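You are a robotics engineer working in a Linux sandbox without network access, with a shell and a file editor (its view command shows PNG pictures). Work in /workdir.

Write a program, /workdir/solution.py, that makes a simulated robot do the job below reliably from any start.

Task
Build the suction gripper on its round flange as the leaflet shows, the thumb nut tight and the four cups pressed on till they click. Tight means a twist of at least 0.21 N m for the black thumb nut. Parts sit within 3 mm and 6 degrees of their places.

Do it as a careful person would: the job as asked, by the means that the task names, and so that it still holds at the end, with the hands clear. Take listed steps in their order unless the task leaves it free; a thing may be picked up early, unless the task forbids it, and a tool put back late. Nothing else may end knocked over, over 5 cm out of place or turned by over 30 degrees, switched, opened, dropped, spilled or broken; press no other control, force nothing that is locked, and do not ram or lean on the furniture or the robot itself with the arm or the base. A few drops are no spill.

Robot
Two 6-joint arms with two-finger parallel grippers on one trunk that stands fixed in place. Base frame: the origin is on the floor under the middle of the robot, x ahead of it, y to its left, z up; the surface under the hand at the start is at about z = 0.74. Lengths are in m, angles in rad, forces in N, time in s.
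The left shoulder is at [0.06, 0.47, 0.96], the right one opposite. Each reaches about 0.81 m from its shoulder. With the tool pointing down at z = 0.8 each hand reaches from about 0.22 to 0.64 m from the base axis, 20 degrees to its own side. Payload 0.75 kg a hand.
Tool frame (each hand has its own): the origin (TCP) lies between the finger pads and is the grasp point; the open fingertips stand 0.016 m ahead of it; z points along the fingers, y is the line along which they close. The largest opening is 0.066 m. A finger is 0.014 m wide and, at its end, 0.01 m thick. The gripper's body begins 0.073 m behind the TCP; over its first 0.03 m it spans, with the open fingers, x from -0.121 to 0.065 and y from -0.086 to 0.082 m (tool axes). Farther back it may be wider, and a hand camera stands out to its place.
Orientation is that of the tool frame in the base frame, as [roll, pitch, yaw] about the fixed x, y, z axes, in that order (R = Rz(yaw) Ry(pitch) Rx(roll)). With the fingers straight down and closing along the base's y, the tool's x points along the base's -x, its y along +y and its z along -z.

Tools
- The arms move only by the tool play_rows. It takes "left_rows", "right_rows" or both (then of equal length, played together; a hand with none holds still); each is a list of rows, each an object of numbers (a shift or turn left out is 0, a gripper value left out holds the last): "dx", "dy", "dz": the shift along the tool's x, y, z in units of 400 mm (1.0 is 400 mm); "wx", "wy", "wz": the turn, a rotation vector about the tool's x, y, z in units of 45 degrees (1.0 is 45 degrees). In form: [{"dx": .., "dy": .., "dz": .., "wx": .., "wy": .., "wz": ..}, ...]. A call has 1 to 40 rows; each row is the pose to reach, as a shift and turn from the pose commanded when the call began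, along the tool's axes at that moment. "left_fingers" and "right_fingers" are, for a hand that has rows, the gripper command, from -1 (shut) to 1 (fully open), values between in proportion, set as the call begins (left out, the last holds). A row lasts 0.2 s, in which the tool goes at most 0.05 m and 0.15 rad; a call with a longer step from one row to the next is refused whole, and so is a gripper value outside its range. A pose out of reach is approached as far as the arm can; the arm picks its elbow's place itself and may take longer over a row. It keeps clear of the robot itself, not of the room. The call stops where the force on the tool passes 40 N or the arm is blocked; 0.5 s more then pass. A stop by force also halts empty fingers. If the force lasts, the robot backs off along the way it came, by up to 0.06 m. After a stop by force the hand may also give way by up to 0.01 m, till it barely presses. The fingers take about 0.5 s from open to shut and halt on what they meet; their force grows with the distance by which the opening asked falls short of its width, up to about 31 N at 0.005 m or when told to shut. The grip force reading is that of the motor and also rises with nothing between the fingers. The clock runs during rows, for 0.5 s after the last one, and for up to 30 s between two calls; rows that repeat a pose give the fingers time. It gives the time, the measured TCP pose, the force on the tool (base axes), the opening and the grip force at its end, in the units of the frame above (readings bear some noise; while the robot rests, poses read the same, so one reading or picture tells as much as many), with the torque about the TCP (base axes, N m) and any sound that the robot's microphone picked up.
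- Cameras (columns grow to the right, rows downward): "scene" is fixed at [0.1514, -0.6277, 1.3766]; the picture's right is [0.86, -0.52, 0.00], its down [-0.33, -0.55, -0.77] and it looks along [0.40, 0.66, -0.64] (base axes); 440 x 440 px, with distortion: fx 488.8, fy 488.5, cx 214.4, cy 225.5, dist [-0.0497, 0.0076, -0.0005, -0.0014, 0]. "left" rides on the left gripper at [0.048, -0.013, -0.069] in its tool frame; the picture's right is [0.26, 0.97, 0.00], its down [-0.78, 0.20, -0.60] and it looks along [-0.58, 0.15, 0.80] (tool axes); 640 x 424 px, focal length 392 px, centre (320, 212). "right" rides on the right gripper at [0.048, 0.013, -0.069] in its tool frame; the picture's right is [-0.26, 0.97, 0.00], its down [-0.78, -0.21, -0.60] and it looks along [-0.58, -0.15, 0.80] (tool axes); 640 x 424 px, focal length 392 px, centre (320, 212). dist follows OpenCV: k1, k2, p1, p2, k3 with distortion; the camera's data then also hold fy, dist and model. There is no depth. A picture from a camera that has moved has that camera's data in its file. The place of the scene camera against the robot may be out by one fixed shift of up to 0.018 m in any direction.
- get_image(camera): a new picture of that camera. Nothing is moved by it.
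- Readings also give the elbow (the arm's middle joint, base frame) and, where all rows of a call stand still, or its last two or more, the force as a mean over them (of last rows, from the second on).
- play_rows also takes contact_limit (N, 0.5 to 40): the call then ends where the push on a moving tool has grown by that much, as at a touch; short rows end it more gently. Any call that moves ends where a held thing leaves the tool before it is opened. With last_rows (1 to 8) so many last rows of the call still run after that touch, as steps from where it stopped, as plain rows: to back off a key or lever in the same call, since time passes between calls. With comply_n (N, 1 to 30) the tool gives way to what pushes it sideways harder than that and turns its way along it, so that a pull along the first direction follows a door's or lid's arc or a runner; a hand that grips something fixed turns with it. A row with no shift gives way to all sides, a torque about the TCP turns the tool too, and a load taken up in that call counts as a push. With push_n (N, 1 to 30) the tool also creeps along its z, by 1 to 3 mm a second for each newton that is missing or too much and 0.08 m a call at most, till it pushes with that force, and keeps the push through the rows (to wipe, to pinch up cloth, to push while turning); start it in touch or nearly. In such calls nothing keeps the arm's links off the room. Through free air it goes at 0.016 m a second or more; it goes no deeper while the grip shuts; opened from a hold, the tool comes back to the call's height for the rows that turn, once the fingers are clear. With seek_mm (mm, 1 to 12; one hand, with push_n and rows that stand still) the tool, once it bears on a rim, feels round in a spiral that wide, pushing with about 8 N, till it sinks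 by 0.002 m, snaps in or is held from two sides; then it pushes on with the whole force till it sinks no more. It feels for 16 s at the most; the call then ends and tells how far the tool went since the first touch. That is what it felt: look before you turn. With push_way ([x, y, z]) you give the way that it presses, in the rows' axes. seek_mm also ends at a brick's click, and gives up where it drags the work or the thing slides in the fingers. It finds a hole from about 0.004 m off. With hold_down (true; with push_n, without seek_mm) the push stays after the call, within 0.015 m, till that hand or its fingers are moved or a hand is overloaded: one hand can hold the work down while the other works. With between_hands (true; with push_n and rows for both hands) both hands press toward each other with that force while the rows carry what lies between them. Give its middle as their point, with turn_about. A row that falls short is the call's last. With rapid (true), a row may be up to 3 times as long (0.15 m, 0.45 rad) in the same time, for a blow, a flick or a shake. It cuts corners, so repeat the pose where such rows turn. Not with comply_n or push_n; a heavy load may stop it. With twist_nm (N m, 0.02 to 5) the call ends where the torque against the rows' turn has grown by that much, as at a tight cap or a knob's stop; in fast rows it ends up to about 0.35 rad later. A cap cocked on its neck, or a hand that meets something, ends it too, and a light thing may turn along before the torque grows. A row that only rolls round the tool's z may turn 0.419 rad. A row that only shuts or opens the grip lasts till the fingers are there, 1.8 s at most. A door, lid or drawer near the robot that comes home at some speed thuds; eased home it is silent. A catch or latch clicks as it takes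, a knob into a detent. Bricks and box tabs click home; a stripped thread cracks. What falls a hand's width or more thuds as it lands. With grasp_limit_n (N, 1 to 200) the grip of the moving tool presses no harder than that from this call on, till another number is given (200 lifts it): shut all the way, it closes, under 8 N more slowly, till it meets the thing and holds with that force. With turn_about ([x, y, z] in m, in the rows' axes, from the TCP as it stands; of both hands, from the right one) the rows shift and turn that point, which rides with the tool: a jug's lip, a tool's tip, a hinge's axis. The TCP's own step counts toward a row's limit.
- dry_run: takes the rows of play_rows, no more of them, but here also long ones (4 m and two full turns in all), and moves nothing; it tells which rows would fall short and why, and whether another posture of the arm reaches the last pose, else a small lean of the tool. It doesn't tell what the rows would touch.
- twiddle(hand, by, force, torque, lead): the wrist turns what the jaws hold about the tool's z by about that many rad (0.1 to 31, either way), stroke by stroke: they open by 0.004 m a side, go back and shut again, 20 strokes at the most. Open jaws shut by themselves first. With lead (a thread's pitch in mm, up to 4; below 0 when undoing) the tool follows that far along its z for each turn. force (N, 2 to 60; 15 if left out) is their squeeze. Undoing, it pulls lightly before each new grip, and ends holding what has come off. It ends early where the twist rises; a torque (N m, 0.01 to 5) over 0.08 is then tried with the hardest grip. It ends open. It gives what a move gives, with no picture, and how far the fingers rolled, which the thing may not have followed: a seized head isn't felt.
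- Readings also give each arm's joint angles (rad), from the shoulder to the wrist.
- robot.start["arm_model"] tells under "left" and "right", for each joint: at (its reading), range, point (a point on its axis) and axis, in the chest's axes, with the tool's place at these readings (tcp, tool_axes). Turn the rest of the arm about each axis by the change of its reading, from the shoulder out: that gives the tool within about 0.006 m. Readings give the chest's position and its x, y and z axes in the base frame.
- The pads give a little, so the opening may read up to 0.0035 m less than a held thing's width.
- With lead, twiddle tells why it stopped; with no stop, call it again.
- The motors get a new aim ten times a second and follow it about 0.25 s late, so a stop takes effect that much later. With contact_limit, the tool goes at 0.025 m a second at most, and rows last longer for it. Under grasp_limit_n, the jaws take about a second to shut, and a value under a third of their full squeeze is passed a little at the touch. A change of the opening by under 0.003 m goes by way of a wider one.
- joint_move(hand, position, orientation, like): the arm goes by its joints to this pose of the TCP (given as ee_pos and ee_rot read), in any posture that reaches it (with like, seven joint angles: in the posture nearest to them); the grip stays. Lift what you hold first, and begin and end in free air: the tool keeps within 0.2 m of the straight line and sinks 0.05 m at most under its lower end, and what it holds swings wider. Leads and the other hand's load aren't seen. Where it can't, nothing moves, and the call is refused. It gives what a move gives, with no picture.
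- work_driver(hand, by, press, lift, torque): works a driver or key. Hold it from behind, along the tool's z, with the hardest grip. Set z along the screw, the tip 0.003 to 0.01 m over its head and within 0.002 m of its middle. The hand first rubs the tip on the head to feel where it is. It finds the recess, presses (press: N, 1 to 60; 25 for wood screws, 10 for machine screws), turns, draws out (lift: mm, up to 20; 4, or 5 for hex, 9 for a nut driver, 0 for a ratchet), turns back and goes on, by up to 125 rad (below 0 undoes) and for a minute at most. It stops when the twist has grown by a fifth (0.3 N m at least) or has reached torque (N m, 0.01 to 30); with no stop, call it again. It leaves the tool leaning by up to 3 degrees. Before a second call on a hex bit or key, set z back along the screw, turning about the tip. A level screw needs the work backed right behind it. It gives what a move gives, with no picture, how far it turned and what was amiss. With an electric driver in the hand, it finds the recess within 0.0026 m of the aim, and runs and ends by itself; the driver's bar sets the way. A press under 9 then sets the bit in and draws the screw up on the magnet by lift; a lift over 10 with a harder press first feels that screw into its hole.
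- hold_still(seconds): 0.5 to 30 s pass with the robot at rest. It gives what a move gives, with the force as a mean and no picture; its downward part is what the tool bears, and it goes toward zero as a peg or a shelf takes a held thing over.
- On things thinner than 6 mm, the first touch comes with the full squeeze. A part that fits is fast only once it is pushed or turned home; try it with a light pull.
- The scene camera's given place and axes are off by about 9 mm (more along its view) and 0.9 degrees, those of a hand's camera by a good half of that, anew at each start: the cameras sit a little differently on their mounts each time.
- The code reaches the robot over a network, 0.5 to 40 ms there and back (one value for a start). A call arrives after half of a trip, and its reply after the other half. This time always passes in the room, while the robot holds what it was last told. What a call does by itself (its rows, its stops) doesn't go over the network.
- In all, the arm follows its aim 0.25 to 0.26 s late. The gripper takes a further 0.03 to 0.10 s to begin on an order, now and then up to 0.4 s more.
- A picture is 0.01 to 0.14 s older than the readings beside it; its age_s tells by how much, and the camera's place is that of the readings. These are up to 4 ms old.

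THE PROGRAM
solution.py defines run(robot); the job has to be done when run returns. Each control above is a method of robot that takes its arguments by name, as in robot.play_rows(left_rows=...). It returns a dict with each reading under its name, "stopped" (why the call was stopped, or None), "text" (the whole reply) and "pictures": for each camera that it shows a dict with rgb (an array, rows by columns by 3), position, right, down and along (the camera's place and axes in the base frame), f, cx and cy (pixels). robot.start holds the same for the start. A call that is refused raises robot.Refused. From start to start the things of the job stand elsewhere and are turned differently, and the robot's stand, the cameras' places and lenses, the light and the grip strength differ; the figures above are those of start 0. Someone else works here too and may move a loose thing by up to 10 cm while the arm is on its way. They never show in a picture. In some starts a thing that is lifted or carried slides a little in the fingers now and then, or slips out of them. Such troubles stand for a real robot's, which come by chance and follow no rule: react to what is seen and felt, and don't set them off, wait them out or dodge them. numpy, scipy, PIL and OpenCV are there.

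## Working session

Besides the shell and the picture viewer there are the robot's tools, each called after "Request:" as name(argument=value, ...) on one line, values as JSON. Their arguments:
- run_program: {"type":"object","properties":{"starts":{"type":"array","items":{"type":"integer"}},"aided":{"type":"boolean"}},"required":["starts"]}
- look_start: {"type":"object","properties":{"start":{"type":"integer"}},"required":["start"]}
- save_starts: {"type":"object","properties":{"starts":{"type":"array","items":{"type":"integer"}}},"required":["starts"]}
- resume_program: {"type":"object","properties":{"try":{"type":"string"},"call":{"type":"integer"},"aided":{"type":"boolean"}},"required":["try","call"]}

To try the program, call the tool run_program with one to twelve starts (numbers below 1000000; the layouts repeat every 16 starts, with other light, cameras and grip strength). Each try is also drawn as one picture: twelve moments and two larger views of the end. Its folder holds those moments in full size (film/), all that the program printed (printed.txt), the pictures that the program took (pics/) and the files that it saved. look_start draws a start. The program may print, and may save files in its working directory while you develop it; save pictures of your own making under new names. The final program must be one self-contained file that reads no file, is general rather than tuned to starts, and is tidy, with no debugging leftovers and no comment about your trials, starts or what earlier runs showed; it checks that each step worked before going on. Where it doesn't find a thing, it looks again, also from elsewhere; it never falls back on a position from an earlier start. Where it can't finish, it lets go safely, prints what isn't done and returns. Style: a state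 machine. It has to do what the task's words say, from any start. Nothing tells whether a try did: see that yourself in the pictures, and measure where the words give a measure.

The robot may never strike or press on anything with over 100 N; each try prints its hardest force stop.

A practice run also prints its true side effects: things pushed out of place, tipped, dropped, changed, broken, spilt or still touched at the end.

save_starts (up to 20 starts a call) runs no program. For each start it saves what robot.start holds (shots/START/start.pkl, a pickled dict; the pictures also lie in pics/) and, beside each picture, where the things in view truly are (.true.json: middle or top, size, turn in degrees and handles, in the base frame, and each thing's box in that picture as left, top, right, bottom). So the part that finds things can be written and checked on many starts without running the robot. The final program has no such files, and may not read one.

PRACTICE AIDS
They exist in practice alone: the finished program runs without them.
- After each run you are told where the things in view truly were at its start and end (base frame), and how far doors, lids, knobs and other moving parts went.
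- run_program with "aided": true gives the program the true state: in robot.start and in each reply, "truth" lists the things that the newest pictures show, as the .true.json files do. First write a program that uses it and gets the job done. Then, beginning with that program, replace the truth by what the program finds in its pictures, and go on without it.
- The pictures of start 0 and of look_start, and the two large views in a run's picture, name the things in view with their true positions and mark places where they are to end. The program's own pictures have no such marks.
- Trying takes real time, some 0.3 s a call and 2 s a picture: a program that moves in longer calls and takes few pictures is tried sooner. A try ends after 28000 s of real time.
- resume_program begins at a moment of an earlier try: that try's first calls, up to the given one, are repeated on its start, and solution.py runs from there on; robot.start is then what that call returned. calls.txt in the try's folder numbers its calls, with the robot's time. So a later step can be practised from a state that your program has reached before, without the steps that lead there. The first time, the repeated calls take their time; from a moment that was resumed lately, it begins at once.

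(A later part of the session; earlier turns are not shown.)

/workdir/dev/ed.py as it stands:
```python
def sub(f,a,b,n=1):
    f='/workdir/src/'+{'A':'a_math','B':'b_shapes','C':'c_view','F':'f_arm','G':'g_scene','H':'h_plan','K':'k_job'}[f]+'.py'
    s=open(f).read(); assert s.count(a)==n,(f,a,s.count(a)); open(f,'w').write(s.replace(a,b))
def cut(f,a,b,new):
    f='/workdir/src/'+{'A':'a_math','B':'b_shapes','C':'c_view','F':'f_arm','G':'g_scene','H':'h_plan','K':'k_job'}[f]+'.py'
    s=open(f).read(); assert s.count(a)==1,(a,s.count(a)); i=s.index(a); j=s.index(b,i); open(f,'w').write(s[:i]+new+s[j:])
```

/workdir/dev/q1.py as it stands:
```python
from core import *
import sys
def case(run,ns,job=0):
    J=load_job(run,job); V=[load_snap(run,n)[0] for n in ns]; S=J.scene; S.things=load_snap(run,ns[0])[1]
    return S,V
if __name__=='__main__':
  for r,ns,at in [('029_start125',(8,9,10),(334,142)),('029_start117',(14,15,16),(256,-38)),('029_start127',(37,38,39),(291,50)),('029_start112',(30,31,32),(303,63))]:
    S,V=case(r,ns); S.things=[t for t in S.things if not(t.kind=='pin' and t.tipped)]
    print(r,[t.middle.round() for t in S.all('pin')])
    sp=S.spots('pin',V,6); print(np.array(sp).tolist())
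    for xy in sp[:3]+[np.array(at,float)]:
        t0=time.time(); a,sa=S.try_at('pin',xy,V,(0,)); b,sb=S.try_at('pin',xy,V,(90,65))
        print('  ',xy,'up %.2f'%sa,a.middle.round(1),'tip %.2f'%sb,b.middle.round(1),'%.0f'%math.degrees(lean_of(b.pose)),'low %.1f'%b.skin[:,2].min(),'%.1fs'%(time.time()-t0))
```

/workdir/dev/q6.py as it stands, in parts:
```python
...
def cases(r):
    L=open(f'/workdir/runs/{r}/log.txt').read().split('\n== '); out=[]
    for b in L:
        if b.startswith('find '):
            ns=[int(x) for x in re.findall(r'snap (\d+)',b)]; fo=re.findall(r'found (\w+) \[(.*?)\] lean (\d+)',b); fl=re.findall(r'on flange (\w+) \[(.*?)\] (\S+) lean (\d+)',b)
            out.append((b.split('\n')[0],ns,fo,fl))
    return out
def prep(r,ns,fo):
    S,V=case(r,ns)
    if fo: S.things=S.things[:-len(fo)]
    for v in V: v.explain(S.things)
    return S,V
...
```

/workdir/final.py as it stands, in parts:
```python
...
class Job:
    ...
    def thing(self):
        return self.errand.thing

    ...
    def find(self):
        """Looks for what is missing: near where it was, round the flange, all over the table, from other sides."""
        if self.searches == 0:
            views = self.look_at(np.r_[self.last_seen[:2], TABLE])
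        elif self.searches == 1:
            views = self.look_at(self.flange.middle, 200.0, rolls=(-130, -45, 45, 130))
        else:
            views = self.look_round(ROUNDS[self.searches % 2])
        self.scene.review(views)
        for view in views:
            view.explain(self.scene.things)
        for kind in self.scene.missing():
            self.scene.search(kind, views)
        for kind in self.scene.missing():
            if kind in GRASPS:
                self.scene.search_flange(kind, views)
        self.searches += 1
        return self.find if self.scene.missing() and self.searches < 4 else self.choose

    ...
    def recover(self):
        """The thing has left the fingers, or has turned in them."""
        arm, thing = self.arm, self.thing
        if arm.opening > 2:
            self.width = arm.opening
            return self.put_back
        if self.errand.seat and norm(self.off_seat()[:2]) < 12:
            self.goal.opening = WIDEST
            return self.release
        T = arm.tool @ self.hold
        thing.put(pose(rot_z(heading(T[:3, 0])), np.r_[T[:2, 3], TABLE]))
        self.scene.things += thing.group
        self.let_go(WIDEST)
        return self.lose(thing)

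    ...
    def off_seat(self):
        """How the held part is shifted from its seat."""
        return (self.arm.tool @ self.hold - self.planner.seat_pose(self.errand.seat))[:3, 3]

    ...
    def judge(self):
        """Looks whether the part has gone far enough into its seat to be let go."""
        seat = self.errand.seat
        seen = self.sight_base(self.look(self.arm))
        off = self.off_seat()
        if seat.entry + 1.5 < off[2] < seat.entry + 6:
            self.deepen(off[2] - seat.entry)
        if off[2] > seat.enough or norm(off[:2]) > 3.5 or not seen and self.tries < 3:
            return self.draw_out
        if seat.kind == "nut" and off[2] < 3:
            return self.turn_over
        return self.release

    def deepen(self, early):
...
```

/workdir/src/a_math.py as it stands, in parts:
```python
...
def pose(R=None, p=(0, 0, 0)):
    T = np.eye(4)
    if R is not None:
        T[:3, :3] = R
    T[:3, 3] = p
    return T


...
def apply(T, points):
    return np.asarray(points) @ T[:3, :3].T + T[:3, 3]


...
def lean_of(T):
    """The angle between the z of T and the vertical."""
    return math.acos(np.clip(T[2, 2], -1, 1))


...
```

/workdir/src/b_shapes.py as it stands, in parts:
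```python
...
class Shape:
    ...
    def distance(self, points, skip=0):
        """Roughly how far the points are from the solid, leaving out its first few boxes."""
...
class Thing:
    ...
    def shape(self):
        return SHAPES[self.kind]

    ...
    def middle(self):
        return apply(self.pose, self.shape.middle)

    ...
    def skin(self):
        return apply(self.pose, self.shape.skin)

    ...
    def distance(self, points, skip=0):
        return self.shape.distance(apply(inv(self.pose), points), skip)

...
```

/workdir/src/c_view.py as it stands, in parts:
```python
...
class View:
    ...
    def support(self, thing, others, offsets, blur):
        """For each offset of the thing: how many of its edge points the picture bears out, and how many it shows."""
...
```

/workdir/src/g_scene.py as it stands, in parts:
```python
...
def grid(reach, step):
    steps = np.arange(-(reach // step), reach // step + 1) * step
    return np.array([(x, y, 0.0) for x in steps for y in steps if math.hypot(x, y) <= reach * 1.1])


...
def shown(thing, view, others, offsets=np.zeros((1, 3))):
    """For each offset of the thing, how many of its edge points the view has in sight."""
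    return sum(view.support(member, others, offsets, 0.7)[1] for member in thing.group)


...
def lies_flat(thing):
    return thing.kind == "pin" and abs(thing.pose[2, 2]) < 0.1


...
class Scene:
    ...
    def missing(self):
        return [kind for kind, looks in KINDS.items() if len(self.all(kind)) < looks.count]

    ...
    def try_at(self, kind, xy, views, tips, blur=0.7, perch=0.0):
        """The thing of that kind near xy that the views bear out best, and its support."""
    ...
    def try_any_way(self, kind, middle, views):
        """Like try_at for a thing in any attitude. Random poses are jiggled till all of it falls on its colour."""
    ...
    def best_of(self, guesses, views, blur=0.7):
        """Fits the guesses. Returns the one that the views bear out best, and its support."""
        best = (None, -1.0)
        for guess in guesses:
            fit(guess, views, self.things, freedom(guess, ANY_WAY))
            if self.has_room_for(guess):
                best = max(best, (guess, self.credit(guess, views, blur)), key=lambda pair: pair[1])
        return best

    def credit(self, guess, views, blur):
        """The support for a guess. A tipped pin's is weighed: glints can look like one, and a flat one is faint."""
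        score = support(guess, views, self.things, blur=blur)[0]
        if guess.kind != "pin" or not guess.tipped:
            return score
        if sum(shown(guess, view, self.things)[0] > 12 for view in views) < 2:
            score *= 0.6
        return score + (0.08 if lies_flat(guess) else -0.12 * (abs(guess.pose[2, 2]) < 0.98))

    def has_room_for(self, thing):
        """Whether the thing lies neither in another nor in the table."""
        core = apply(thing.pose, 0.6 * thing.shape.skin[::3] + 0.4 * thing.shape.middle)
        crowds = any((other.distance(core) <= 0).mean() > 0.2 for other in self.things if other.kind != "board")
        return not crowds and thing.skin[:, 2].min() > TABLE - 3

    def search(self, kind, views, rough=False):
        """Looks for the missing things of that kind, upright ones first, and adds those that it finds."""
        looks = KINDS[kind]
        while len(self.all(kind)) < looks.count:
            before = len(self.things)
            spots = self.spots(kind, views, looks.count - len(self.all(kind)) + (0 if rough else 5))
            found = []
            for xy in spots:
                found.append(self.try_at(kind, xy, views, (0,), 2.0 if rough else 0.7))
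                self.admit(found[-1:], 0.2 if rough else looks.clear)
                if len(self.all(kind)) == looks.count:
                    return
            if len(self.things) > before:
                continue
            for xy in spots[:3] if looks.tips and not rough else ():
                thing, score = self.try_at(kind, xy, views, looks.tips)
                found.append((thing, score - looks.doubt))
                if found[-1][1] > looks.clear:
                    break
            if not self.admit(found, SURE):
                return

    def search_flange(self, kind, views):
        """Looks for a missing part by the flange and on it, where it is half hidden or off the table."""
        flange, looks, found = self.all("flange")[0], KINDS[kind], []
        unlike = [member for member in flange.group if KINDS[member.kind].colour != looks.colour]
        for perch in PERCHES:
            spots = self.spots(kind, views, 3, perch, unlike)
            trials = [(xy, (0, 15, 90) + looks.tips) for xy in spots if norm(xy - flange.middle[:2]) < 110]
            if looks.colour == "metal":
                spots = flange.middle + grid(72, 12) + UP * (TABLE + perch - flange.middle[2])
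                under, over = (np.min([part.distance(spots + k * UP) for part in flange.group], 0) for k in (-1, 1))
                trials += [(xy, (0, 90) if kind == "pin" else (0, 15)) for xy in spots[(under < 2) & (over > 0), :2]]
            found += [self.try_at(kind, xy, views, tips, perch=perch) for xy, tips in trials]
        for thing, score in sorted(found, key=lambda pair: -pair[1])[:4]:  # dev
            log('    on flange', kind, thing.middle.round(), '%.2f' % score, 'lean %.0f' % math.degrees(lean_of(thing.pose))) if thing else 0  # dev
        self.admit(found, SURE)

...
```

```bash
cd /workdir/dev; cat > _e.py <<'EOF'
from ed import *
cut('G','''    def credit(self''','''    def search(self''','''    def credit(self, guess, views, blur):
        """The support for a guess. One view alone is easily fooled, and a pin is faint where it lies flat."""
        score = support(guess, views, self.things, blur=blur)[0]
        if guess.tipped and sum(shown(guess, view, self.things)[0] > 12 for view in views) < 2:
            score *= 0.6
        if guess.kind == "pin":
            score += 0.08 if lies_flat(guess) else -0.12 * (abs(guess.pose[2, 2]) < 0.98)
        return score

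    def can_lie(self, thing):
        """Whether the thing rests on the table or on another, and is sunk in neither."""
        core = apply(thing.pose, 0.6 * thing.shape.skin[::3] + 0.4 * thing.shape.middle)
        crowds = any((other.distance(core) <= 0).mean() > 0.2 for other in self.things if other.kind != "board")
        height = thing.skin[:, 2].min() - TABLE
        borne = height < 14 or any(min(other.distance(thing.skin).min(), thing.distance(other.skin).min()) < 5
                                   for other in self.things)
        return borne and not crowds and height > -3

''')
sub('G','self.has_room_for(guess)','self.can_lie(guess)')
cut('G','''    def search_flange(self''','''        for thing, score in sorted(found, key''','''    def search_harder(self, kind, views):
        """Looks for a missing part in any attitude, and on the flange, where it is half hidden or off the table."""
        flange, looks, found = self.all("flange")[0], KINDS[kind], []
        unlike = [member for member in flange.group if KINDS[member.kind].colour != looks.colour]
        for perch in PERCHES:
            spots = self.spots(kind, views, 3, perch, unlike)
            near = [xy for xy in spots if norm(xy - flange.middle[:2]) < 110]
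            if looks.colour == "metal":
                spots = flange.middle + grid(72, 12) + UP * (TABLE + perch - flange.middle[2])
                under, over = (np.min([part.distance(spots + k * UP) for part in flange.group], 0) for k in (-1, 1))
                trials = [(xy, (0, 15, 90) + looks.tips) for xy in near]
                trials += [(xy, (0, 90) if kind == "pin" else (0, 15)) for xy in spots[(under < 2) & (over > 0), :2]]
            else:
                trials = [(xy, (0, 180)) for xy in near]
                found += [self.try_any_way(kind, np.r_[xy, TABLE + perch + looks.level], views)
                          for xy in (near[:1] if perch > 20 else spots[:2])]
            found += [self.try_at(kind, xy, views, tips, perch=perch) for xy, tips in trials]
''')
sub('K','self.scene.search_flange(kind, views)','self.scene.search_harder(kind, views)')
sub('K','''        if arm.opening > 2:
            self.width = arm.opening
            return self.put_back
        if self.errand.seat and norm(self.off_seat()[:2]) < 12:
            self.goal.opening = WIDEST
            return self.release
''','''        seat, turned = self.errand.seat, arm.opening > 2
        if seat and norm(self.off_seat()[:2]) < 12 and not (turned and self.off_seat()[2] > seat.entry + 4):
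            self.goal.opening = min(self.width + 16, WIDEST)
            return self.release
        if turned:
            self.width = arm.opening
            return self.put_back
''')
sub('K','''        if off[2] > seat.enough or norm(off[:2]) > 3.5 or not seen and self.tries < 3:
            return self.draw_out
        if seat.kind == "nut" and off[2] < 3:
            return self.turn_over
        return self.release
''','''        caught = seat.kind == "nut" and off[2] >= 3     # on the thread, where a pull would lift the flange
        if off[2] > seat.enough or norm(off[:2]) > (8 if caught else 4) or not (seen or caught or self.tries > 2):
            return self.draw_out
        return self.turn_over if seat.kind == "nut" and not caught else self.release
''')
EOF
python3 _e.py; cat > q7.py <<'EOF'
from q6 import *
for r in sys.argv[1:]:
    n=0
    for name,ns,fo,fl in cases(r):
        if not ns: continue
        S,V=prep(r,ns,fo)
        for kind in S.missing():
            if KINDS[kind].colour=='wood' or (KINDS[kind].colour=='metal')!=bool(os.environ.get('M')) or (fo and fo[0][2]=='0' and not fl): continue
            n+=1
            if n>4: continue
            t0=time.time(); k=len(S.things); S.search_harder(kind,V); t=S.things[k:]
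            print(r,name,kind,'| was',[(f[1].split(),f[2]) for f in fo],fl[0][2] if fl else '','| now',[('%.2f'%support(t,V,S.things)[0],t.middle.round().astype(int).tolist(),round(math.degrees(lean_of(t.pose)))) for t in t],'%.0fs'%(time.time()-t0),flush=True)
EOF
export OMP_NUM_THREADS=1 OPENBLAS_NUM_THREADS=1; (timeout 550 python3 q7.py 032_start1017 032_start1018 032_start1021 032_start1026 032_start1016 030_start1008 030_start1009 > o0.txt 2>&1 &); timeout 550 python3 q7.py 032_start1023 032_start1022 032_start1028 032_start1029 029_start113 029_start120 029_start121 030_start1015; sleep 20; cat o0.txt
```

```text
032_start1023 find 350 t 513 frame | was [] 0.30 | now [('0.63', [421, 289, 793], 31)] 62s
032_start1023 find 356 t 526 frame | was [] 0.25 | now [('0.63', [421, 289, 793], 31)] 76s
032_start1023 find 365 t 576 frame | was [] 0.22 | now [('0.65', [422, 289, 793], 31)] 83s
032_start1023 find 394 t 676 frame | was [] 0.26 | now [('0.55', [421, 289, 794], 30)] 61s
032_start1022 find 267 t 462 frame | was [] 0.30 | now [('0.61', [463, 107, 789], 29)] 42s
032_start1022 find 273 t 476 frame | was [] 0.31 | now [('0.61', [463, 107, 788], 29)] 51s
032_start1022 find 282 t 527 frame | was [] 0.25 | now [('0.58', [463, 108, 788], 28)] 67s
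032_start1022 find 311 t 627 frame | was [(['463.', '107.8', '787.4'], '29')] 0.47 | now [('0.50', [463, 107, 788], 29)] 63s
032_start1017 find 625 t 1050 cup | was [(['458.4', '214.1', '764.'], '179')] 0.68 | now [('0.67', [458, 214, 764], 179)] 20s
032_start1017 find 865 t 1454 cup | was [(['318.2', '206.7', '752.8'], '72')]  | now [('0.66', [318, 207, 752], 72)] 4s
032_start1017 find 887 t 1523 cup | was [(['280.5', '205.8', '752.7'], '71')]  | now [('0.70', [281, 206, 753], 72)] 4s
032_start1017 find 908 t 1585 cup | was [(['268.4', '229.', '752.9'], '72')]  | now [('0.71', [269, 229, 753], 72)] 4s
032_start1018 find 662 t 1368 cup | was [] 0.09 | now [] 1s
032_start1018 find 670 t 1388 cup | was [(['337.8', '95.6', '825.3'], '7')] 0.61 | now [('0.61', [338, 96, 825], 3)] 21s
032_start1021 find 345 t 579 frame | was [(['446.7', '204.6', '766.3'], '2')] 0.51 | now [('0.66', [447, 204, 767], 8)] 56s
032_start1021 find 517 t 862 nut | was [(['405.9', '271.', '805.9'], '1')] 0.50 | now [] 18s
032_start1026 find 221 t 430 gasket | was [(['359.4', '8.', '766.1'], '59')] 0.57 | now [('0.61', [360, 8, 766], 59)] 23s
032_start1026 find 243 t 502 gasket | was [(['388.5', '11.8', '775.6'], '68')]  | now [('0.64', [374, 10, 752], 1)] 36s
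032_start1026 find 253 t 542 gasket | was [(['367.', '-1.5', '777.'], '70')]  | now [('0.65', [374, 10, 752], 3)] 36s
032_start1026 find 263 t 583 gasket | was [(['373.4', '10.3', '752.7'], '0')] 0.50 | now [('0.53', [374, 10, 755], 173)] 32s
032_start1016 find 609 t 1031 cup | was [] 0.02 | now [] 1s
032_start1016 find 616 t 1046 cup | was [] 0.01 | now [] 1s
032_start1016 find 625 t 1080 cup | was [] 0.01 | now [] 3s
032_start1016 find 654 t 1159 cup | was [] 0.03 | now [] 3s
030_start1008 find 289 t 526 gasket | was [(['473.8', '87.3', '774.7'], '67')]  | now [('0.70', [471, 87, 778], 68)] 21s
030_start1008 find 316 t 600 gasket | was [] 0.19 | now [('0.58', [456, 87, 777], 63)] 18s
030_start1008 find 322 t 613 gasket | was [] 0.41 | now [('0.60', [456, 87, 778], 63)] 36s
030_start1008 find 351 t 712 gasket | was [(['454.2', '84.1', '780.6'], '56')] 0.64 | now [] 28s
030_start1009 find 448 t 832 nut | was [(['472.7', '211.6', '755.7'], '91')]  | now [('0.63', [473, 212, 756], 91)] 9s
030_start1009 find 702 t 1352 cup | was [(['350.7', '174.6', '812.1'], '0')] 0.64 | now [('0.63', [351, 175, 812], 0)] 21s
```

```bash
cd /workdir; ls; wc -l src/*.py; cat dev/q7.py
```

```text
built_028.py
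dev
final.py
pics
runs
shots
show.py
solution.py
src
src_021
src_023
src_024
src_025
src_027
src_030
src_031
start0
   151 src/a_math.py
   212 src/b_shapes.py
   272 src/c_view.py
   263 src/f_arm.py
   487 src/g_scene.py
   527 src/h_plan.py
   662 src/k_job.py
  2574 total
from q6 import *
for r in sys.argv[1:]:
    n=0
    for name,ns,fo,fl in cases(r):
        if not ns: continue
        S,V=prep(r,ns,fo)
        for kind in S.missing():
            if KINDS[kind].colour=='wood' or (KINDS[kind].colour=='metal')!=bool(os.environ.get('M')) or (fo and fo[0][2]=='0' and not fl): continue
            n+=1
            if n>4: continue
            t0=time.time(); k=len(S.things); S.search_harder(kind,V); t=S.things[k:]
            print(r,name,kind,'| was',[(f[1].split(),f[2]) for f in fo],fl[0][2] if fl else '','| now',[('%.2f'%support(t,V,S.things)[0],t.middle.round().astype(int).tolist(),round(math.degrees(lean_of(t.pose)))) for t in t],'%.0fs'%(time.time()-t0),flush=True)
```

```bash
cd /workdir; cat src/g_scene.py
```

```text
# ---------------------------------------------------------------- the things on the table

STANDING = np.array([20, 20, 0.3, 0.004, 0.004, 0.5])     # how far a fit may move a thing that stands on its level
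LYING = np.array([20, 20, 1, 0.06, 0.06, 0.5])
ANY_WAY = np.array([20, 20, 10, 0.4, 0.4, 0.5])
SEATED = np.array([0.4, 0.4, 1.5, 0.01, 0.01, 0.01])
IN_HAND = np.array([0.7, 0.3, 1.2, 0.01, 0.08, 0.01])     # in the tool's axes
ROCKING = np.array([0.7, 0.3, 1.2, 0.05, 0.08, 0.01])     # for a cup, which the fingers hold by its thin lip
VIEW_SPREAD = np.r_[0.3, 0.3, 0.3, np.full(3, deg(0.06))]
SHAPE_SPREAD = np.r_[0.15, 0.15, 0.15, 0.006, 0.006, 0.003]
SURE = 0.42     # the support that a thing needs to count as found
STILL_THERE = 0.3       # and to count as seen again where it was
FEW = 90        # edge points, too few to tell by
PERCHES = (0.0, 9.6, 25.0, 42.0, 46.0, 57.3, 68.0, 78.0)    # heights at which a thing can be by the flange or on it
SLAB_EDGE, SLAB_HEIGHT = 196.0, 96.0    # of the robot's stand


def grid(reach, step):
    steps = np.arange(-(reach // step), reach // step + 1) * step
    return np.array([(x, y, 0.0) for x in steps for y in steps if math.hypot(x, y) <= reach * 1.1])


def softened(H, b, spread):
    """Normal equations, weakened by an error of that spread which all their data share."""
    K = np.linalg.inv(np.eye(len(b)) + H * spread ** 2)
    return K @ H, K @ b


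def support(thing, views, others, offsets=np.zeros((1, 3)), blur=0.7):
    """For each offset of the thing, how well the views bear it out; 1 at the most."""
    total = np.zeros((2, len(offsets)))
    for view in views:
        for member in thing.group:
            total += view.support(member, others, offsets, blur)
    return total[0] / (total[1] + 12)


def shown(thing, view, others, offsets=np.zeros((1, 3))):
    """For each offset of the thing, how many of its edge points the view has in sight."""
    return sum(view.support(member, others, offsets, 0.7)[1] for member in thing.group)


def fit(thing, views, others, spread, reaches=(7, 5, 3, 2, 2), axes=np.eye(3), pivot=(0, 0, 0)):
    """Moves the thing till its edges lie on those of the pictures.

    The spread tells how far it may shift along those axes and turn about that point of it.
    """
    at, axes = pose(None, pivot), np.kron(np.eye(2), axes)
    start = thing.pose @ at
    for reach in reaches:
        here = thing.pose @ at
        H = axes @ np.diag(spread ** -2.0) @ axes.T
        b = H @ gap(start, here)
        for view in views:
            for member in thing.group:
                match = view.match(view.facing(member, others), member.pose, reach)
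                dH, db = softened(*view.equations(match, member.pose, reach / 4), SHAPE_SPREAD * 2)
                A = carry(here[:3, 3], member.pose[:3, 3])
                H, b = H + A.T @ dH @ A, b + A.T @ db
        thing.put(nudged(here, -np.linalg.solve(H, b)) @ inv(at))


def snap_to(thing, views, others, offsets, turns):
    """Puts the thing at the best of these offsets and turns; the smaller ones win a near tie."""
    start, best = thing.pose, (-1.0, thing.pose)
    for turn in turns:
        thing.put(nudged(start, np.r_[0, 0, 0, turn]))
        scores = support(thing, views, others, offsets, 2.0) * (1 - 0.3 * min(norm(turn), 0.2))
        scores *= 1 - 0.15 * np.minimum(norm(offsets, axis=1) / 12, 1)
        best = max(best, (scores.max(), shifted(thing.pose, offsets[scores.argmax()])), key=lambda pair: pair[0])
    thing.put(best[1])


def refit(thing, views, others, slides, spread, margin, axes=np.eye(3), pivot=(0, 0, 0), tilts=np.zeros((1, 3))):
    """Fits the thing from where it is and from the likeliest slides and tilts, which have to do better by the margin.

    Returns the pose that the best fit began from.
    """
    start, at, guesses, fits = thing.pose, pose(None, pivot), [], []
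    for tilt in tilts:
        thing.put(nudged(start @ at, np.r_[0, 0, 0, axes @ tilt]) @ inv(at))
        scores = support(thing, views, others, slides @ axes.T, 2.0) / (1 + slides[:, 0] ** 2 / 30)
        guesses.append((scores.max(), shifted(thing.pose, axes @ slides[scores.argmax()])))
    for guess in [start] + [T for _, T in sorted(guesses, key=lambda pair: -pair[0])[:5]]:
        thing.put(guess)
        fit(thing, views, others, spread, axes=axes, pivot=pivot)
        fits.append((support(thing, views, others)[0] - margin * (guess is not start), thing.pose, guess))
    log('    refit', ' '.join('%.2f' % f[0] for f in fits))  # dev
    _, best, guess = max(fits, key=lambda entry: entry[0])
    thing.put(best)
    return guess


def lies_flat(thing):
    return thing.kind == "pin" and abs(thing.pose[2, 2]) < 0.1


def freedom(thing, if_tipped):
    """The spread for a fit. A pin that lies flat is kept on its level, as its glint would lead the fit astray."""
    return if_tipped if thing.tipped and not lies_flat(thing) else STANDING


def attitudes(kind, tips):
    """The rotations worth trying for a thing that is tipped by one of these angles."""
    shape = SHAPES[kind]
    for tip in tips:
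        if shape.period:
            step = 7.0 / shape.radius if tip == 0 else deg(15)
            leans = [np.eye(3)] if tip == 0 else [rot_x(deg(tip)), rot_y(deg(tip))]
            turns = np.arange(0, shape.period if tip in (0, 180) else 2 * math.pi, step)
        else:
            leans = [rot_x(deg(tip))]
            turns = [0.0] if tip in (0, 180) else np.arange(0, 2 * math.pi, deg(20))
        yield from (rot_z(turn) @ lean for turn in turns for lean in leans)


def resting(kind, R, xy, level):
    """The pose with this rotation whose middle is over xy and whose lowest point is on the level."""
    shape = SHAPES[kind]
    return pose(R, np.r_[xy - (R @ shape.middle)[:2], level - (shape.skin @ R[2]).min()])


class Scene:
    """What is known of the table: the things on it, where it is free, and the arms' errors."""

    def __init__(self, arms):
        self.arms = arms
        self.things = []
        self.open = np.ones(CHART_SIZE[::-1], bool)     # the cells of the chart where parts can be
        self.heights = np.zeros(CHART_SIZE[::-1])       # of what stands around the work place
        self.glaring = []       # spots where a thing didn't show from close by

    def all(self, kind):
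        return [thing for thing in self.things if thing.kind == kind]

    def missing(self):
        return [kind for kind, looks in KINDS.items() if len(self.all(kind)) < looks.count]

    def strays(self):
        """The loose things that lie on the flange or on what is mounted there."""
        work = [member for flange in self.all("flange") for member in flange.group]
        return [thing for thing in self.things if thing not in work and thing.skin[:, 2].min() > TABLE + 4
                and any(member.distance(thing.skin).min() < 4 for member in work)]

    def floor(self, points, margin=2.5):
        """The height of the table under the points, or of the board where that lies within the margin."""
        levels = np.full(len(points), TABLE)
        for board in self.all("board"):
            x, y = np.abs(apply(inv(board.pose), points)[:, :2].T)
            levels += 8 * ((x < 100 + margin) & (y < 60 + margin))
        return levels

    def level(self, xy):
        return self.floor(np.r_[xy, 0][None], 0.5)[0]

    def room(self, points, ignored=()):
        """How far the points keep from the things and from what stands around; the floor doesn't count."""
        cells = np.clip(np.rint((points[:, :2] - CHART_FROM) / CELL), 0, np.array(CHART_SIZE) - 1).astype(int)
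        heights = self.heights[cells[:, 1], cells[:, 0]]
        best = np.min((points[:, 2] - TABLE - heights)[heights > 0] / 2, initial=20.0)
        things = [thing for thing in self.things if thing not in ignored]
        middles = np.array([thing.middle for thing in things]).reshape(-1, 3)
        apart = (points ** 2).sum(1) - 2 * middles @ points.T + (middles ** 2).sum(1)[:, None]
        for thing, middle, squares in zip(things, middles, apart):
            near = squares < (thing.shape.size + best) ** 2
            if not thing.tipped:
                near &= points[:, 2] < middle[2] + thing.shape.height / 2 + best
            if best > 0 and near.any():
                best = min(best, thing.distance(points[near], thing.kind == "board").min())
        return best

    def study(self, views):
        """Calibrates the arms and finds the things, from the views of a first look round."""
        self.things, self.heights = [], np.zeros_like(self.heights)
        for view in views:
            view.slip = np.zeros(6)
        for arm in self.arms.values():
            own = [view for view in views if view.side == arm.side]
            arm.find_white(own)
            arm.find_mount(own)
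        self.align_roughly(views)
        self.map_table(views)
        for kind in ("board", "flange", "frame", "gasket", "cup"):
            self.search(kind, views, rough=True)
        self.calibrate(views)
        self.things = []
        self.map_table(views)
        for kind in KINDS:
            self.search(kind, views)
        self.calibrate(views, (3, 2, 2))
        self.map_heights(views)

    # calibration

    def adjust(self, H, b):
        """Adds what is known of the arms beforehand to the normal equations, solves them and corrects the arms."""
        spans = {side: slice(17 * k, 17 * k + 17) for k, side in enumerate(self.arms)}
        for side, arm in self.arms.items():
            H[spans[side], spans[side]] += arm.certainty
            b[spans[side]] += arm.certainty @ (arm.errors - arm.expected)
        step = -np.linalg.solve(H, b)
        for side, arm in self.arms.items():
            arm.errors = arm.errors + step[spans[side]]
        return step[34:]

    def camera_slopes(self, view, size):
        J, first = np.zeros((6, size)), 17 * list(self.arms).index(view.side)
        J[:, first:first + 17] = self.arms[view.side].sensitivity(view.joints)
        return J

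    def place(self, views):
        for view in views:
            self.arms[view.side].place(view)

    def align_roughly(self, views):
        """Corrects the arms till like patches of colour in different views fall on the same spots."""
        self.place(views)
        blobs = [(view, kind, uv) for view in views for kind in KINDS if kind != "board" for uv in view.blobs(kind)]
        pairs = [(i, j) for i, a in enumerate(blobs) for j, b in enumerate(blobs[:i])
                 if a[1] == b[1] and a[0] is not b[0]]
        for scale in (40, 30, 20, 14, 10, 7, 5, 4):
            slopes = {view: self.camera_slopes(view, 34) for view in views}
            spots, Js = [], []
            for view, kind, uv in blobs:
                spots.append(view.on_level(uv, TABLE + KINDS[kind].level))
                ray = spots[-1] - view.eye
                Js.append(np.c_[np.eye(2), -ray[:2] / ray[2]] @ carry(view.eye, spots[-1])[:3] @ slopes[view])
            H, b = np.zeros((34, 34)), np.zeros(34)
            for i, j in pairs:
                error, J = (spots[i] - spots[j])[:2], Js[i] - Js[j]
                weight = 1 / (1 + error @ error / scale ** 2) ** 2 / (scale * 2 * KINDS[blobs[i][1]].count)
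                H, b = H + weight * J.T @ J, b + weight * J.T @ error
            self.adjust(H, b)
            self.place(views)

    def calibrate(self, views, reaches=(8, 6, 4, 3, 2)):
        """Fits the arms' errors, the things and the views together to the edges."""
        size = 34 + 6 * (len(self.things) + len(views))
        for reach in reaches:
            H, b = np.zeros((size, size)), np.zeros(size)
            spans = {item: slice(34 + 6 * k, 40 + 6 * k) for k, item in enumerate(self.things + views)}
            for thing in self.things:
                H[spans[thing], spans[thing]] += np.diag(freedom(thing, ANY_WAY) ** -2.0)
                if not thing.tipped:
                    error = np.r_[0, 0, thing.pose[2, 3] - self.level_of(thing), np.cross(UP, thing.pose[:3, 2])]
                    b[spans[thing]] += error / STANDING ** 2
            for view in views:
                H[spans[view], spans[view]] += np.diag(VIEW_SPREAD ** -2)
                b[spans[view]] += view.slip / VIEW_SPREAD ** 2
                camera = self.camera_slopes(view, size)
                camera[:, spans[view]] = np.eye(6)
                for thing in filter(view.sees, self.things):
                    match = view.match(view.facing(thing, self.things), thing.pose, reach)
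                    dH, db = softened(*view.equations(match, thing.pose, reach / 4), SHAPE_SPREAD)
                    J = -carry(view.eye, thing.pose[:3, 3]) @ camera
                    J[:, spans[thing]] = np.eye(6)
                    H, b = H + J.T @ dH @ J, b + J.T @ db
            steps = self.adjust(H, b).reshape(-1, 6)
            for thing, step in zip(self.things, steps):
                thing.pose = nudged(thing.pose, step)
            for view, step in zip(views, steps[len(self.things):]):
                view.slip = view.slip + step
            self.place(views)

    def level_of(self, thing):
        return TABLE if thing.kind == "board" else self.level(thing.pose[:2, 3])

    # finding

    def chart(self, views, colour, z, known=(), unseen=0.0):
        """For each cell, the share of the views that show the colour there, leaving out known things."""
        total = np.zeros(CHART_SIZE[::-1] + (2,), np.float32)
        for view in views:
            clear = ~view.blind & ~view.silhouettes(known, 3)
            total += view.from_above(np.dstack([clear & view.coloured(colour), clear]), z)
        return (total[..., 0] + 0.1 * unseen) / (total[..., 1] + 0.1)

    def map_table(self, views):
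        """Wide stretches without any mat are the leaflet, the floor or someone else's place."""
        other = (self.chart(views, "mat", TABLE) < 0.25).astype(np.uint8)
        wide = cv2.morphologyEx(other, cv2.MORPH_OPEN, np.ones((71, 71), np.uint8))
        for _ in range(6):
            wide = cv2.dilate(wide, np.ones((5, 5), np.uint8)) & other
        self.open = cv2.dilate(wide, np.ones((5, 5), np.uint8)) == 0

    def map_heights(self, views):
        """The leaflet rises from its front edge, and what isn't mat to the far sides is someone else's."""
        behind = np.maximum.accumulate(~self.open & (CHART_X > 540), axis=1)
        heights = np.minimum(np.cumsum(behind, axis=1) * CELL * math.tan(deg(60)), 280)
        strange = (self.chart(views, "mat", TABLE, self.things, 1.0) < 0.25) & (np.abs(CHART_Y) > 450)[:, None]
        heights = np.maximum(heights, 70 * cv2.morphologyEx(strange.astype(np.uint8), cv2.MORPH_OPEN, np.ones((5, 5))))
        self.heights = cv2.dilate(heights, np.ones((5, 5)))
        self.heights[:, CHART_X < SLAB_EDGE] = SLAB_HEIGHT

    def track(self, thing, views, reach=12.0, turn=0.15):
        """Finds a thing again near where it was. Returns whether it is there."""
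        start = thing.pose
        step = 5 / thing.shape.radius if thing.shape.period or thing.tipped else 1.0
        turns = UP * np.arange(-(turn // step), turn // step + 1)[:, None] * step
        snap_to(thing, views, self.things, grid(reach, 1.5 + reach / 50), turns)
        fit(thing, views, self.things, freedom(thing, LYING))
        faint = any(norm(thing.middle - spot) < 3 for spot in self.glaring)
        if support(thing, views, self.things)[0] < STILL_THERE / (2 if faint else 1):
            thing.put(start)
            return False
        return True

    def follow_up(self, thing, views, reach=12.0, turn=0.15):
        """Like track, for a thing that has to show clearly."""
        start = thing.pose
        if self.track(thing, views, reach, turn) and support(thing, views, self.things)[0] > SURE:
            return True
        thing.put(start)
        return False

    def regain(self, thing, views):
        """Finds a thing again with all that is on it, even if it has slid or turned far. Returns whether it did."""
        start, top = thing.pose, max(thing.group, key=lambda member: member.shape.radius)
        if self.follow_up(thing, views) and support(thing, views, self.things)[0] > 0.6:
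            return True
        thing.put(start)
        middle = top.middle[:2]
        for xy in [middle] + self.spots(top.kind, views, 3, top.pose[2, 3] - TABLE, thing.group):
            thing.put(shifted(start, np.r_[xy - middle, 0]))
            if self.follow_up(thing, views, 16, math.pi):
                return True
        thing.put(start)
        return False

    def review(self, views):
        """Follows up the things that the views show to have moved, and forgets those that are gone."""
        riders = [rider for thing in self.things for rider in thing.riders]
        for thing in [thing for thing in self.things if thing not in riders]:
            if sum(shown(thing, view, self.things)[0] for view in views) < FEW:
                continue
            if thing.kind == "flange":
                self.regain(thing, views)
            elif support(thing, views, self.things)[0] < STILL_THERE and not self.track(thing, views):
                log('   gone', thing.kind)  # dev
                self.things.remove(thing)

    def fit_frame(self, views):
        """The mounted frame has some play on the pins."""
        for frame in self.all("flange")[0].riders:
            if frame.kind == "frame":
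                fit(frame, views, self.things, STANDING, (3, 2, 2))

    def height_over(self, thing, views, most):
        """How far the thing is above where it is thought to be; infinite if it isn't seen there at all."""
        start = thing.pose
        refit(thing, views, self.things, UP * np.arange(2.0, most)[:, None], SEATED, 0.05)
        height, seen = thing.pose[2, 3] - start[2, 3], support(thing, views, self.things)[0] > STILL_THERE
        log('    height', gap(start, thing.pose), 'sup %.2f' % support(thing, views, self.things)[0])  # dev
        return height if seen else math.inf

    def spots(self, kind, views, most, height=0.0, ignored=()):
        """The likeliest places for a thing of that kind at that height, by its colour."""
        looks = KINDS[kind]
        known = [thing for thing in self.things if (thing.kind != "board" or kind == "rest") and thing not in ignored]
        radius = math.sqrt(looks.area / math.pi) / CELL
        likely = np.zeros(CHART_SIZE[::-1], np.float32)
        for level in (looks.level, looks.level + 8, 7) if kind == "pin" else (looks.level,):
            chart = self.chart(views, looks.colour, TABLE + height + level, known)
            patch = cv2.GaussianBlur(chart * self.open, (0, 0), 0.7 * radius)
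            likely = np.maximum(likely, patch - cv2.GaussianBlur(chart, (0, 0), 1.6 * radius + 2))
        aside = np.maximum(np.abs(CHART_Y)[:, None] - 430, CHART_X - 630)
        likely *= (self.open & (self.heights < 15)) * np.interp(aside, (0, 20, 80, 90), (1, 0.5, 0.5, 0))
        found = []
        while len(found) < most and likely.max() > 0.04:
            found.append(cv2.minMaxLoc(likely)[3])
            cv2.circle(likely, found[-1], int(1.5 * radius + 2), 0, -1)
        return [CHART_FROM + CELL * np.array(cell) for cell in found]

    def try_at(self, kind, xy, views, tips, blur=0.7, perch=0.0):
        """The thing of that kind near xy that the views bear out best, and its support."""
        shape, level = SHAPES[kind], perch + (TABLE if kind == "board" or perch else self.level(xy))
        offsets = grid(5 + (shape.radius if tips == (0,) else shape.size) / 4, 1.5 + shape.radius / 40)
        guesses = [Thing(kind, resting(kind, R, xy, level), R[2, 2] < 1 or perch > 0) for R in attitudes(kind, tips)]
        views = sorted((v for v in views if v.sees(guesses[0])), key=lambda v: norm(v.eye - guesses[0].middle))[:6]
        scores = [support(guess, views[:4], self.things, offsets, 2.0) for guess in guesses]
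        for guess, score in zip(guesses, scores):
            guess.pose = shifted(guess.pose, offsets[score.argmax()])
        order = np.argsort([-score.max() for score in scores])[:2 if tips == (0,) else 5]
        return self.best_of([guesses[k] for k in order], views, blur)

    def try_any_way(self, kind, middle, views):
        """Like try_at for a thing in any attitude. Random poses are jiggled till all of it falls on its colour."""
        shape, random = SHAPES[kind], np.random.default_rng(0)
        guess = Thing(kind, pose(None, middle - shape.middle))
        views = sorted(filter(lambda view: view.sees(guess), views), key=lambda view: norm(view.eye - middle))[:5]
        known = [thing for thing in self.things if thing.kind != "board"]
        maps = [view.remoteness(KINDS[kind].colour, known) for view in views]
        points = shape.body[::1 + len(shape.body) // 50] - shape.middle
        R, p, misfit = Rotation.random(200, random).as_matrix(), np.tile(middle, (200, 1)), np.full(200, math.inf)
        for scale in np.geomspace(0.5, 0.02, 150):
            new_R = Rotation.from_rotvec(random.normal(0, scale, p.shape)).as_matrix() @ R
            new_p = p + random.normal(0, scale * 0.6 * shape.size, p.shape)
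            placed = points @ new_R.transpose(0, 2, 1) + new_p[:, None]
            new = sum(view.at(away, view.project(placed)).mean(1) for view, away in zip(views, maps))
            new += np.maximum(TABLE - placed[..., 2].min(1), 0)
            better = new < misfit
            R[better], p[better], misfit[better] = new_R[better], new_p[better], new[better]
        picks = []
        for k in np.argsort(misfit):
            if all(norm(p[k] - p[j]) + 30 * norm(R[k, :, 2] - R[j, :, 2]) > 6 for j in picks):
                picks.append(k)
        log('     carve', kind, middle.round(), misfit[picks[:8]].round(1))  # dev
        return self.best_of([Thing(kind, pose(R[k], p[k] - R[k] @ shape.middle), True) for k in picks[:8]], views)

    def best_of(self, guesses, views, blur=0.7):
        """Fits the guesses. Returns the one that the views bear out best, and its support."""
        best = (None, -1.0)
        for guess in guesses:
            fit(guess, views, self.things, freedom(guess, ANY_WAY))
            if self.can_lie(guess):
                best = max(best, (guess, self.credit(guess, views, blur)), key=lambda pair: pair[1])
        return best

    def credit(self, guess, views, blur):
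        """The support for a guess. One view alone is easily fooled, and a pin is faint where it lies flat."""
        score = support(guess, views, self.things, blur=blur)[0]
        if guess.tipped and sum(shown(guess, view, self.things)[0] > 12 for view in views) < 2:
            score *= 0.6
        if guess.kind == "pin":
            score += 0.08 if lies_flat(guess) else -0.12 * (abs(guess.pose[2, 2]) < 0.98)
        return score

    def can_lie(self, thing):
        """Whether the thing rests on the table or on another, and is sunk in neither."""
        core = apply(thing.pose, 0.6 * thing.shape.skin[::3] + 0.4 * thing.shape.middle)
        crowds = any((other.distance(core) <= 0).mean() > 0.2 for other in self.things if other.kind != "board")
        height = thing.skin[:, 2].min() - TABLE
        borne = height < 14 or any(min(other.distance(thing.skin).min(), thing.distance(other.skin).min()) < 5
                                   for other in self.things)
        return borne and not crowds and height > -3

    def search(self, kind, views, rough=False):
        """Looks for the missing things of that kind, upright ones first, and adds those that it finds."""
        looks = KINDS[kind]
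        while len(self.all(kind)) < looks.count:
            before = len(self.things)
            spots = self.spots(kind, views, looks.count - len(self.all(kind)) + (0 if rough else 5))
            found = []
            for xy in spots:
                found.append(self.try_at(kind, xy, views, (0,), 2.0 if rough else 0.7))
                self.admit(found[-1:], 0.2 if rough else looks.clear)
                if len(self.all(kind)) == looks.count:
                    return
            if len(self.things) > before:
                continue
            for xy in spots[:3] if looks.tips and not rough else ():
                thing, score = self.try_at(kind, xy, views, looks.tips)
                found.append((thing, score - looks.doubt))
                if found[-1][1] > looks.clear:
                    break
            if not self.admit(found, SURE):
                return

    def search_harder(self, kind, views):
        """Looks for a missing part in any attitude, and on the flange, where it is half hidden or off the table."""
        flange, looks, found = self.all("flange")[0], KINDS[kind], []
        unlike = [member for member in flange.group if KINDS[member.kind].colour != looks.colour]
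        for perch in PERCHES:
            spots = self.spots(kind, views, 3, perch, unlike)
            near = [xy for xy in spots if norm(xy - flange.middle[:2]) < 110]
            if looks.colour == "metal":
                spots = flange.middle + grid(72, 12) + UP * (TABLE + perch - flange.middle[2])
                under, over = (np.min([part.distance(spots + k * UP) for part in flange.group], 0) for k in (-1, 1))
                trials = [(xy, (0, 15, 90) + looks.tips) for xy in near]
                trials += [(xy, (0, 90) if kind == "pin" else (0, 15)) for xy in spots[(under < 2) & (over > 0), :2]]
            else:
                trials = [(xy, (0, 180)) for xy in near]
                found += [self.try_any_way(kind, np.r_[xy, TABLE + perch + looks.level], views)
                          for xy in (near[:1] if perch > 20 else spots[:2])]
            found += [self.try_at(kind, xy, views, tips, perch=perch) for xy, tips in trials]
        for thing, score in sorted(found, key=lambda pair: -pair[1])[:4]:  # dev
            log('    on flange', kind, thing.middle.round(), '%.2f' % score, 'lean %.0f' % math.degrees(lean_of(thing.pose))) if thing else 0  # dev
        self.admit(found, SURE)

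    def admit(self, found, needed):
        """Adds the best of the things found, if its support is enough. Returns whether it was."""
        thing, score = max(found, key=lambda pair: pair[1], default=(None, 0.0))
        if score >= needed:
            self.things.append(thing)
        return score >= needed
```

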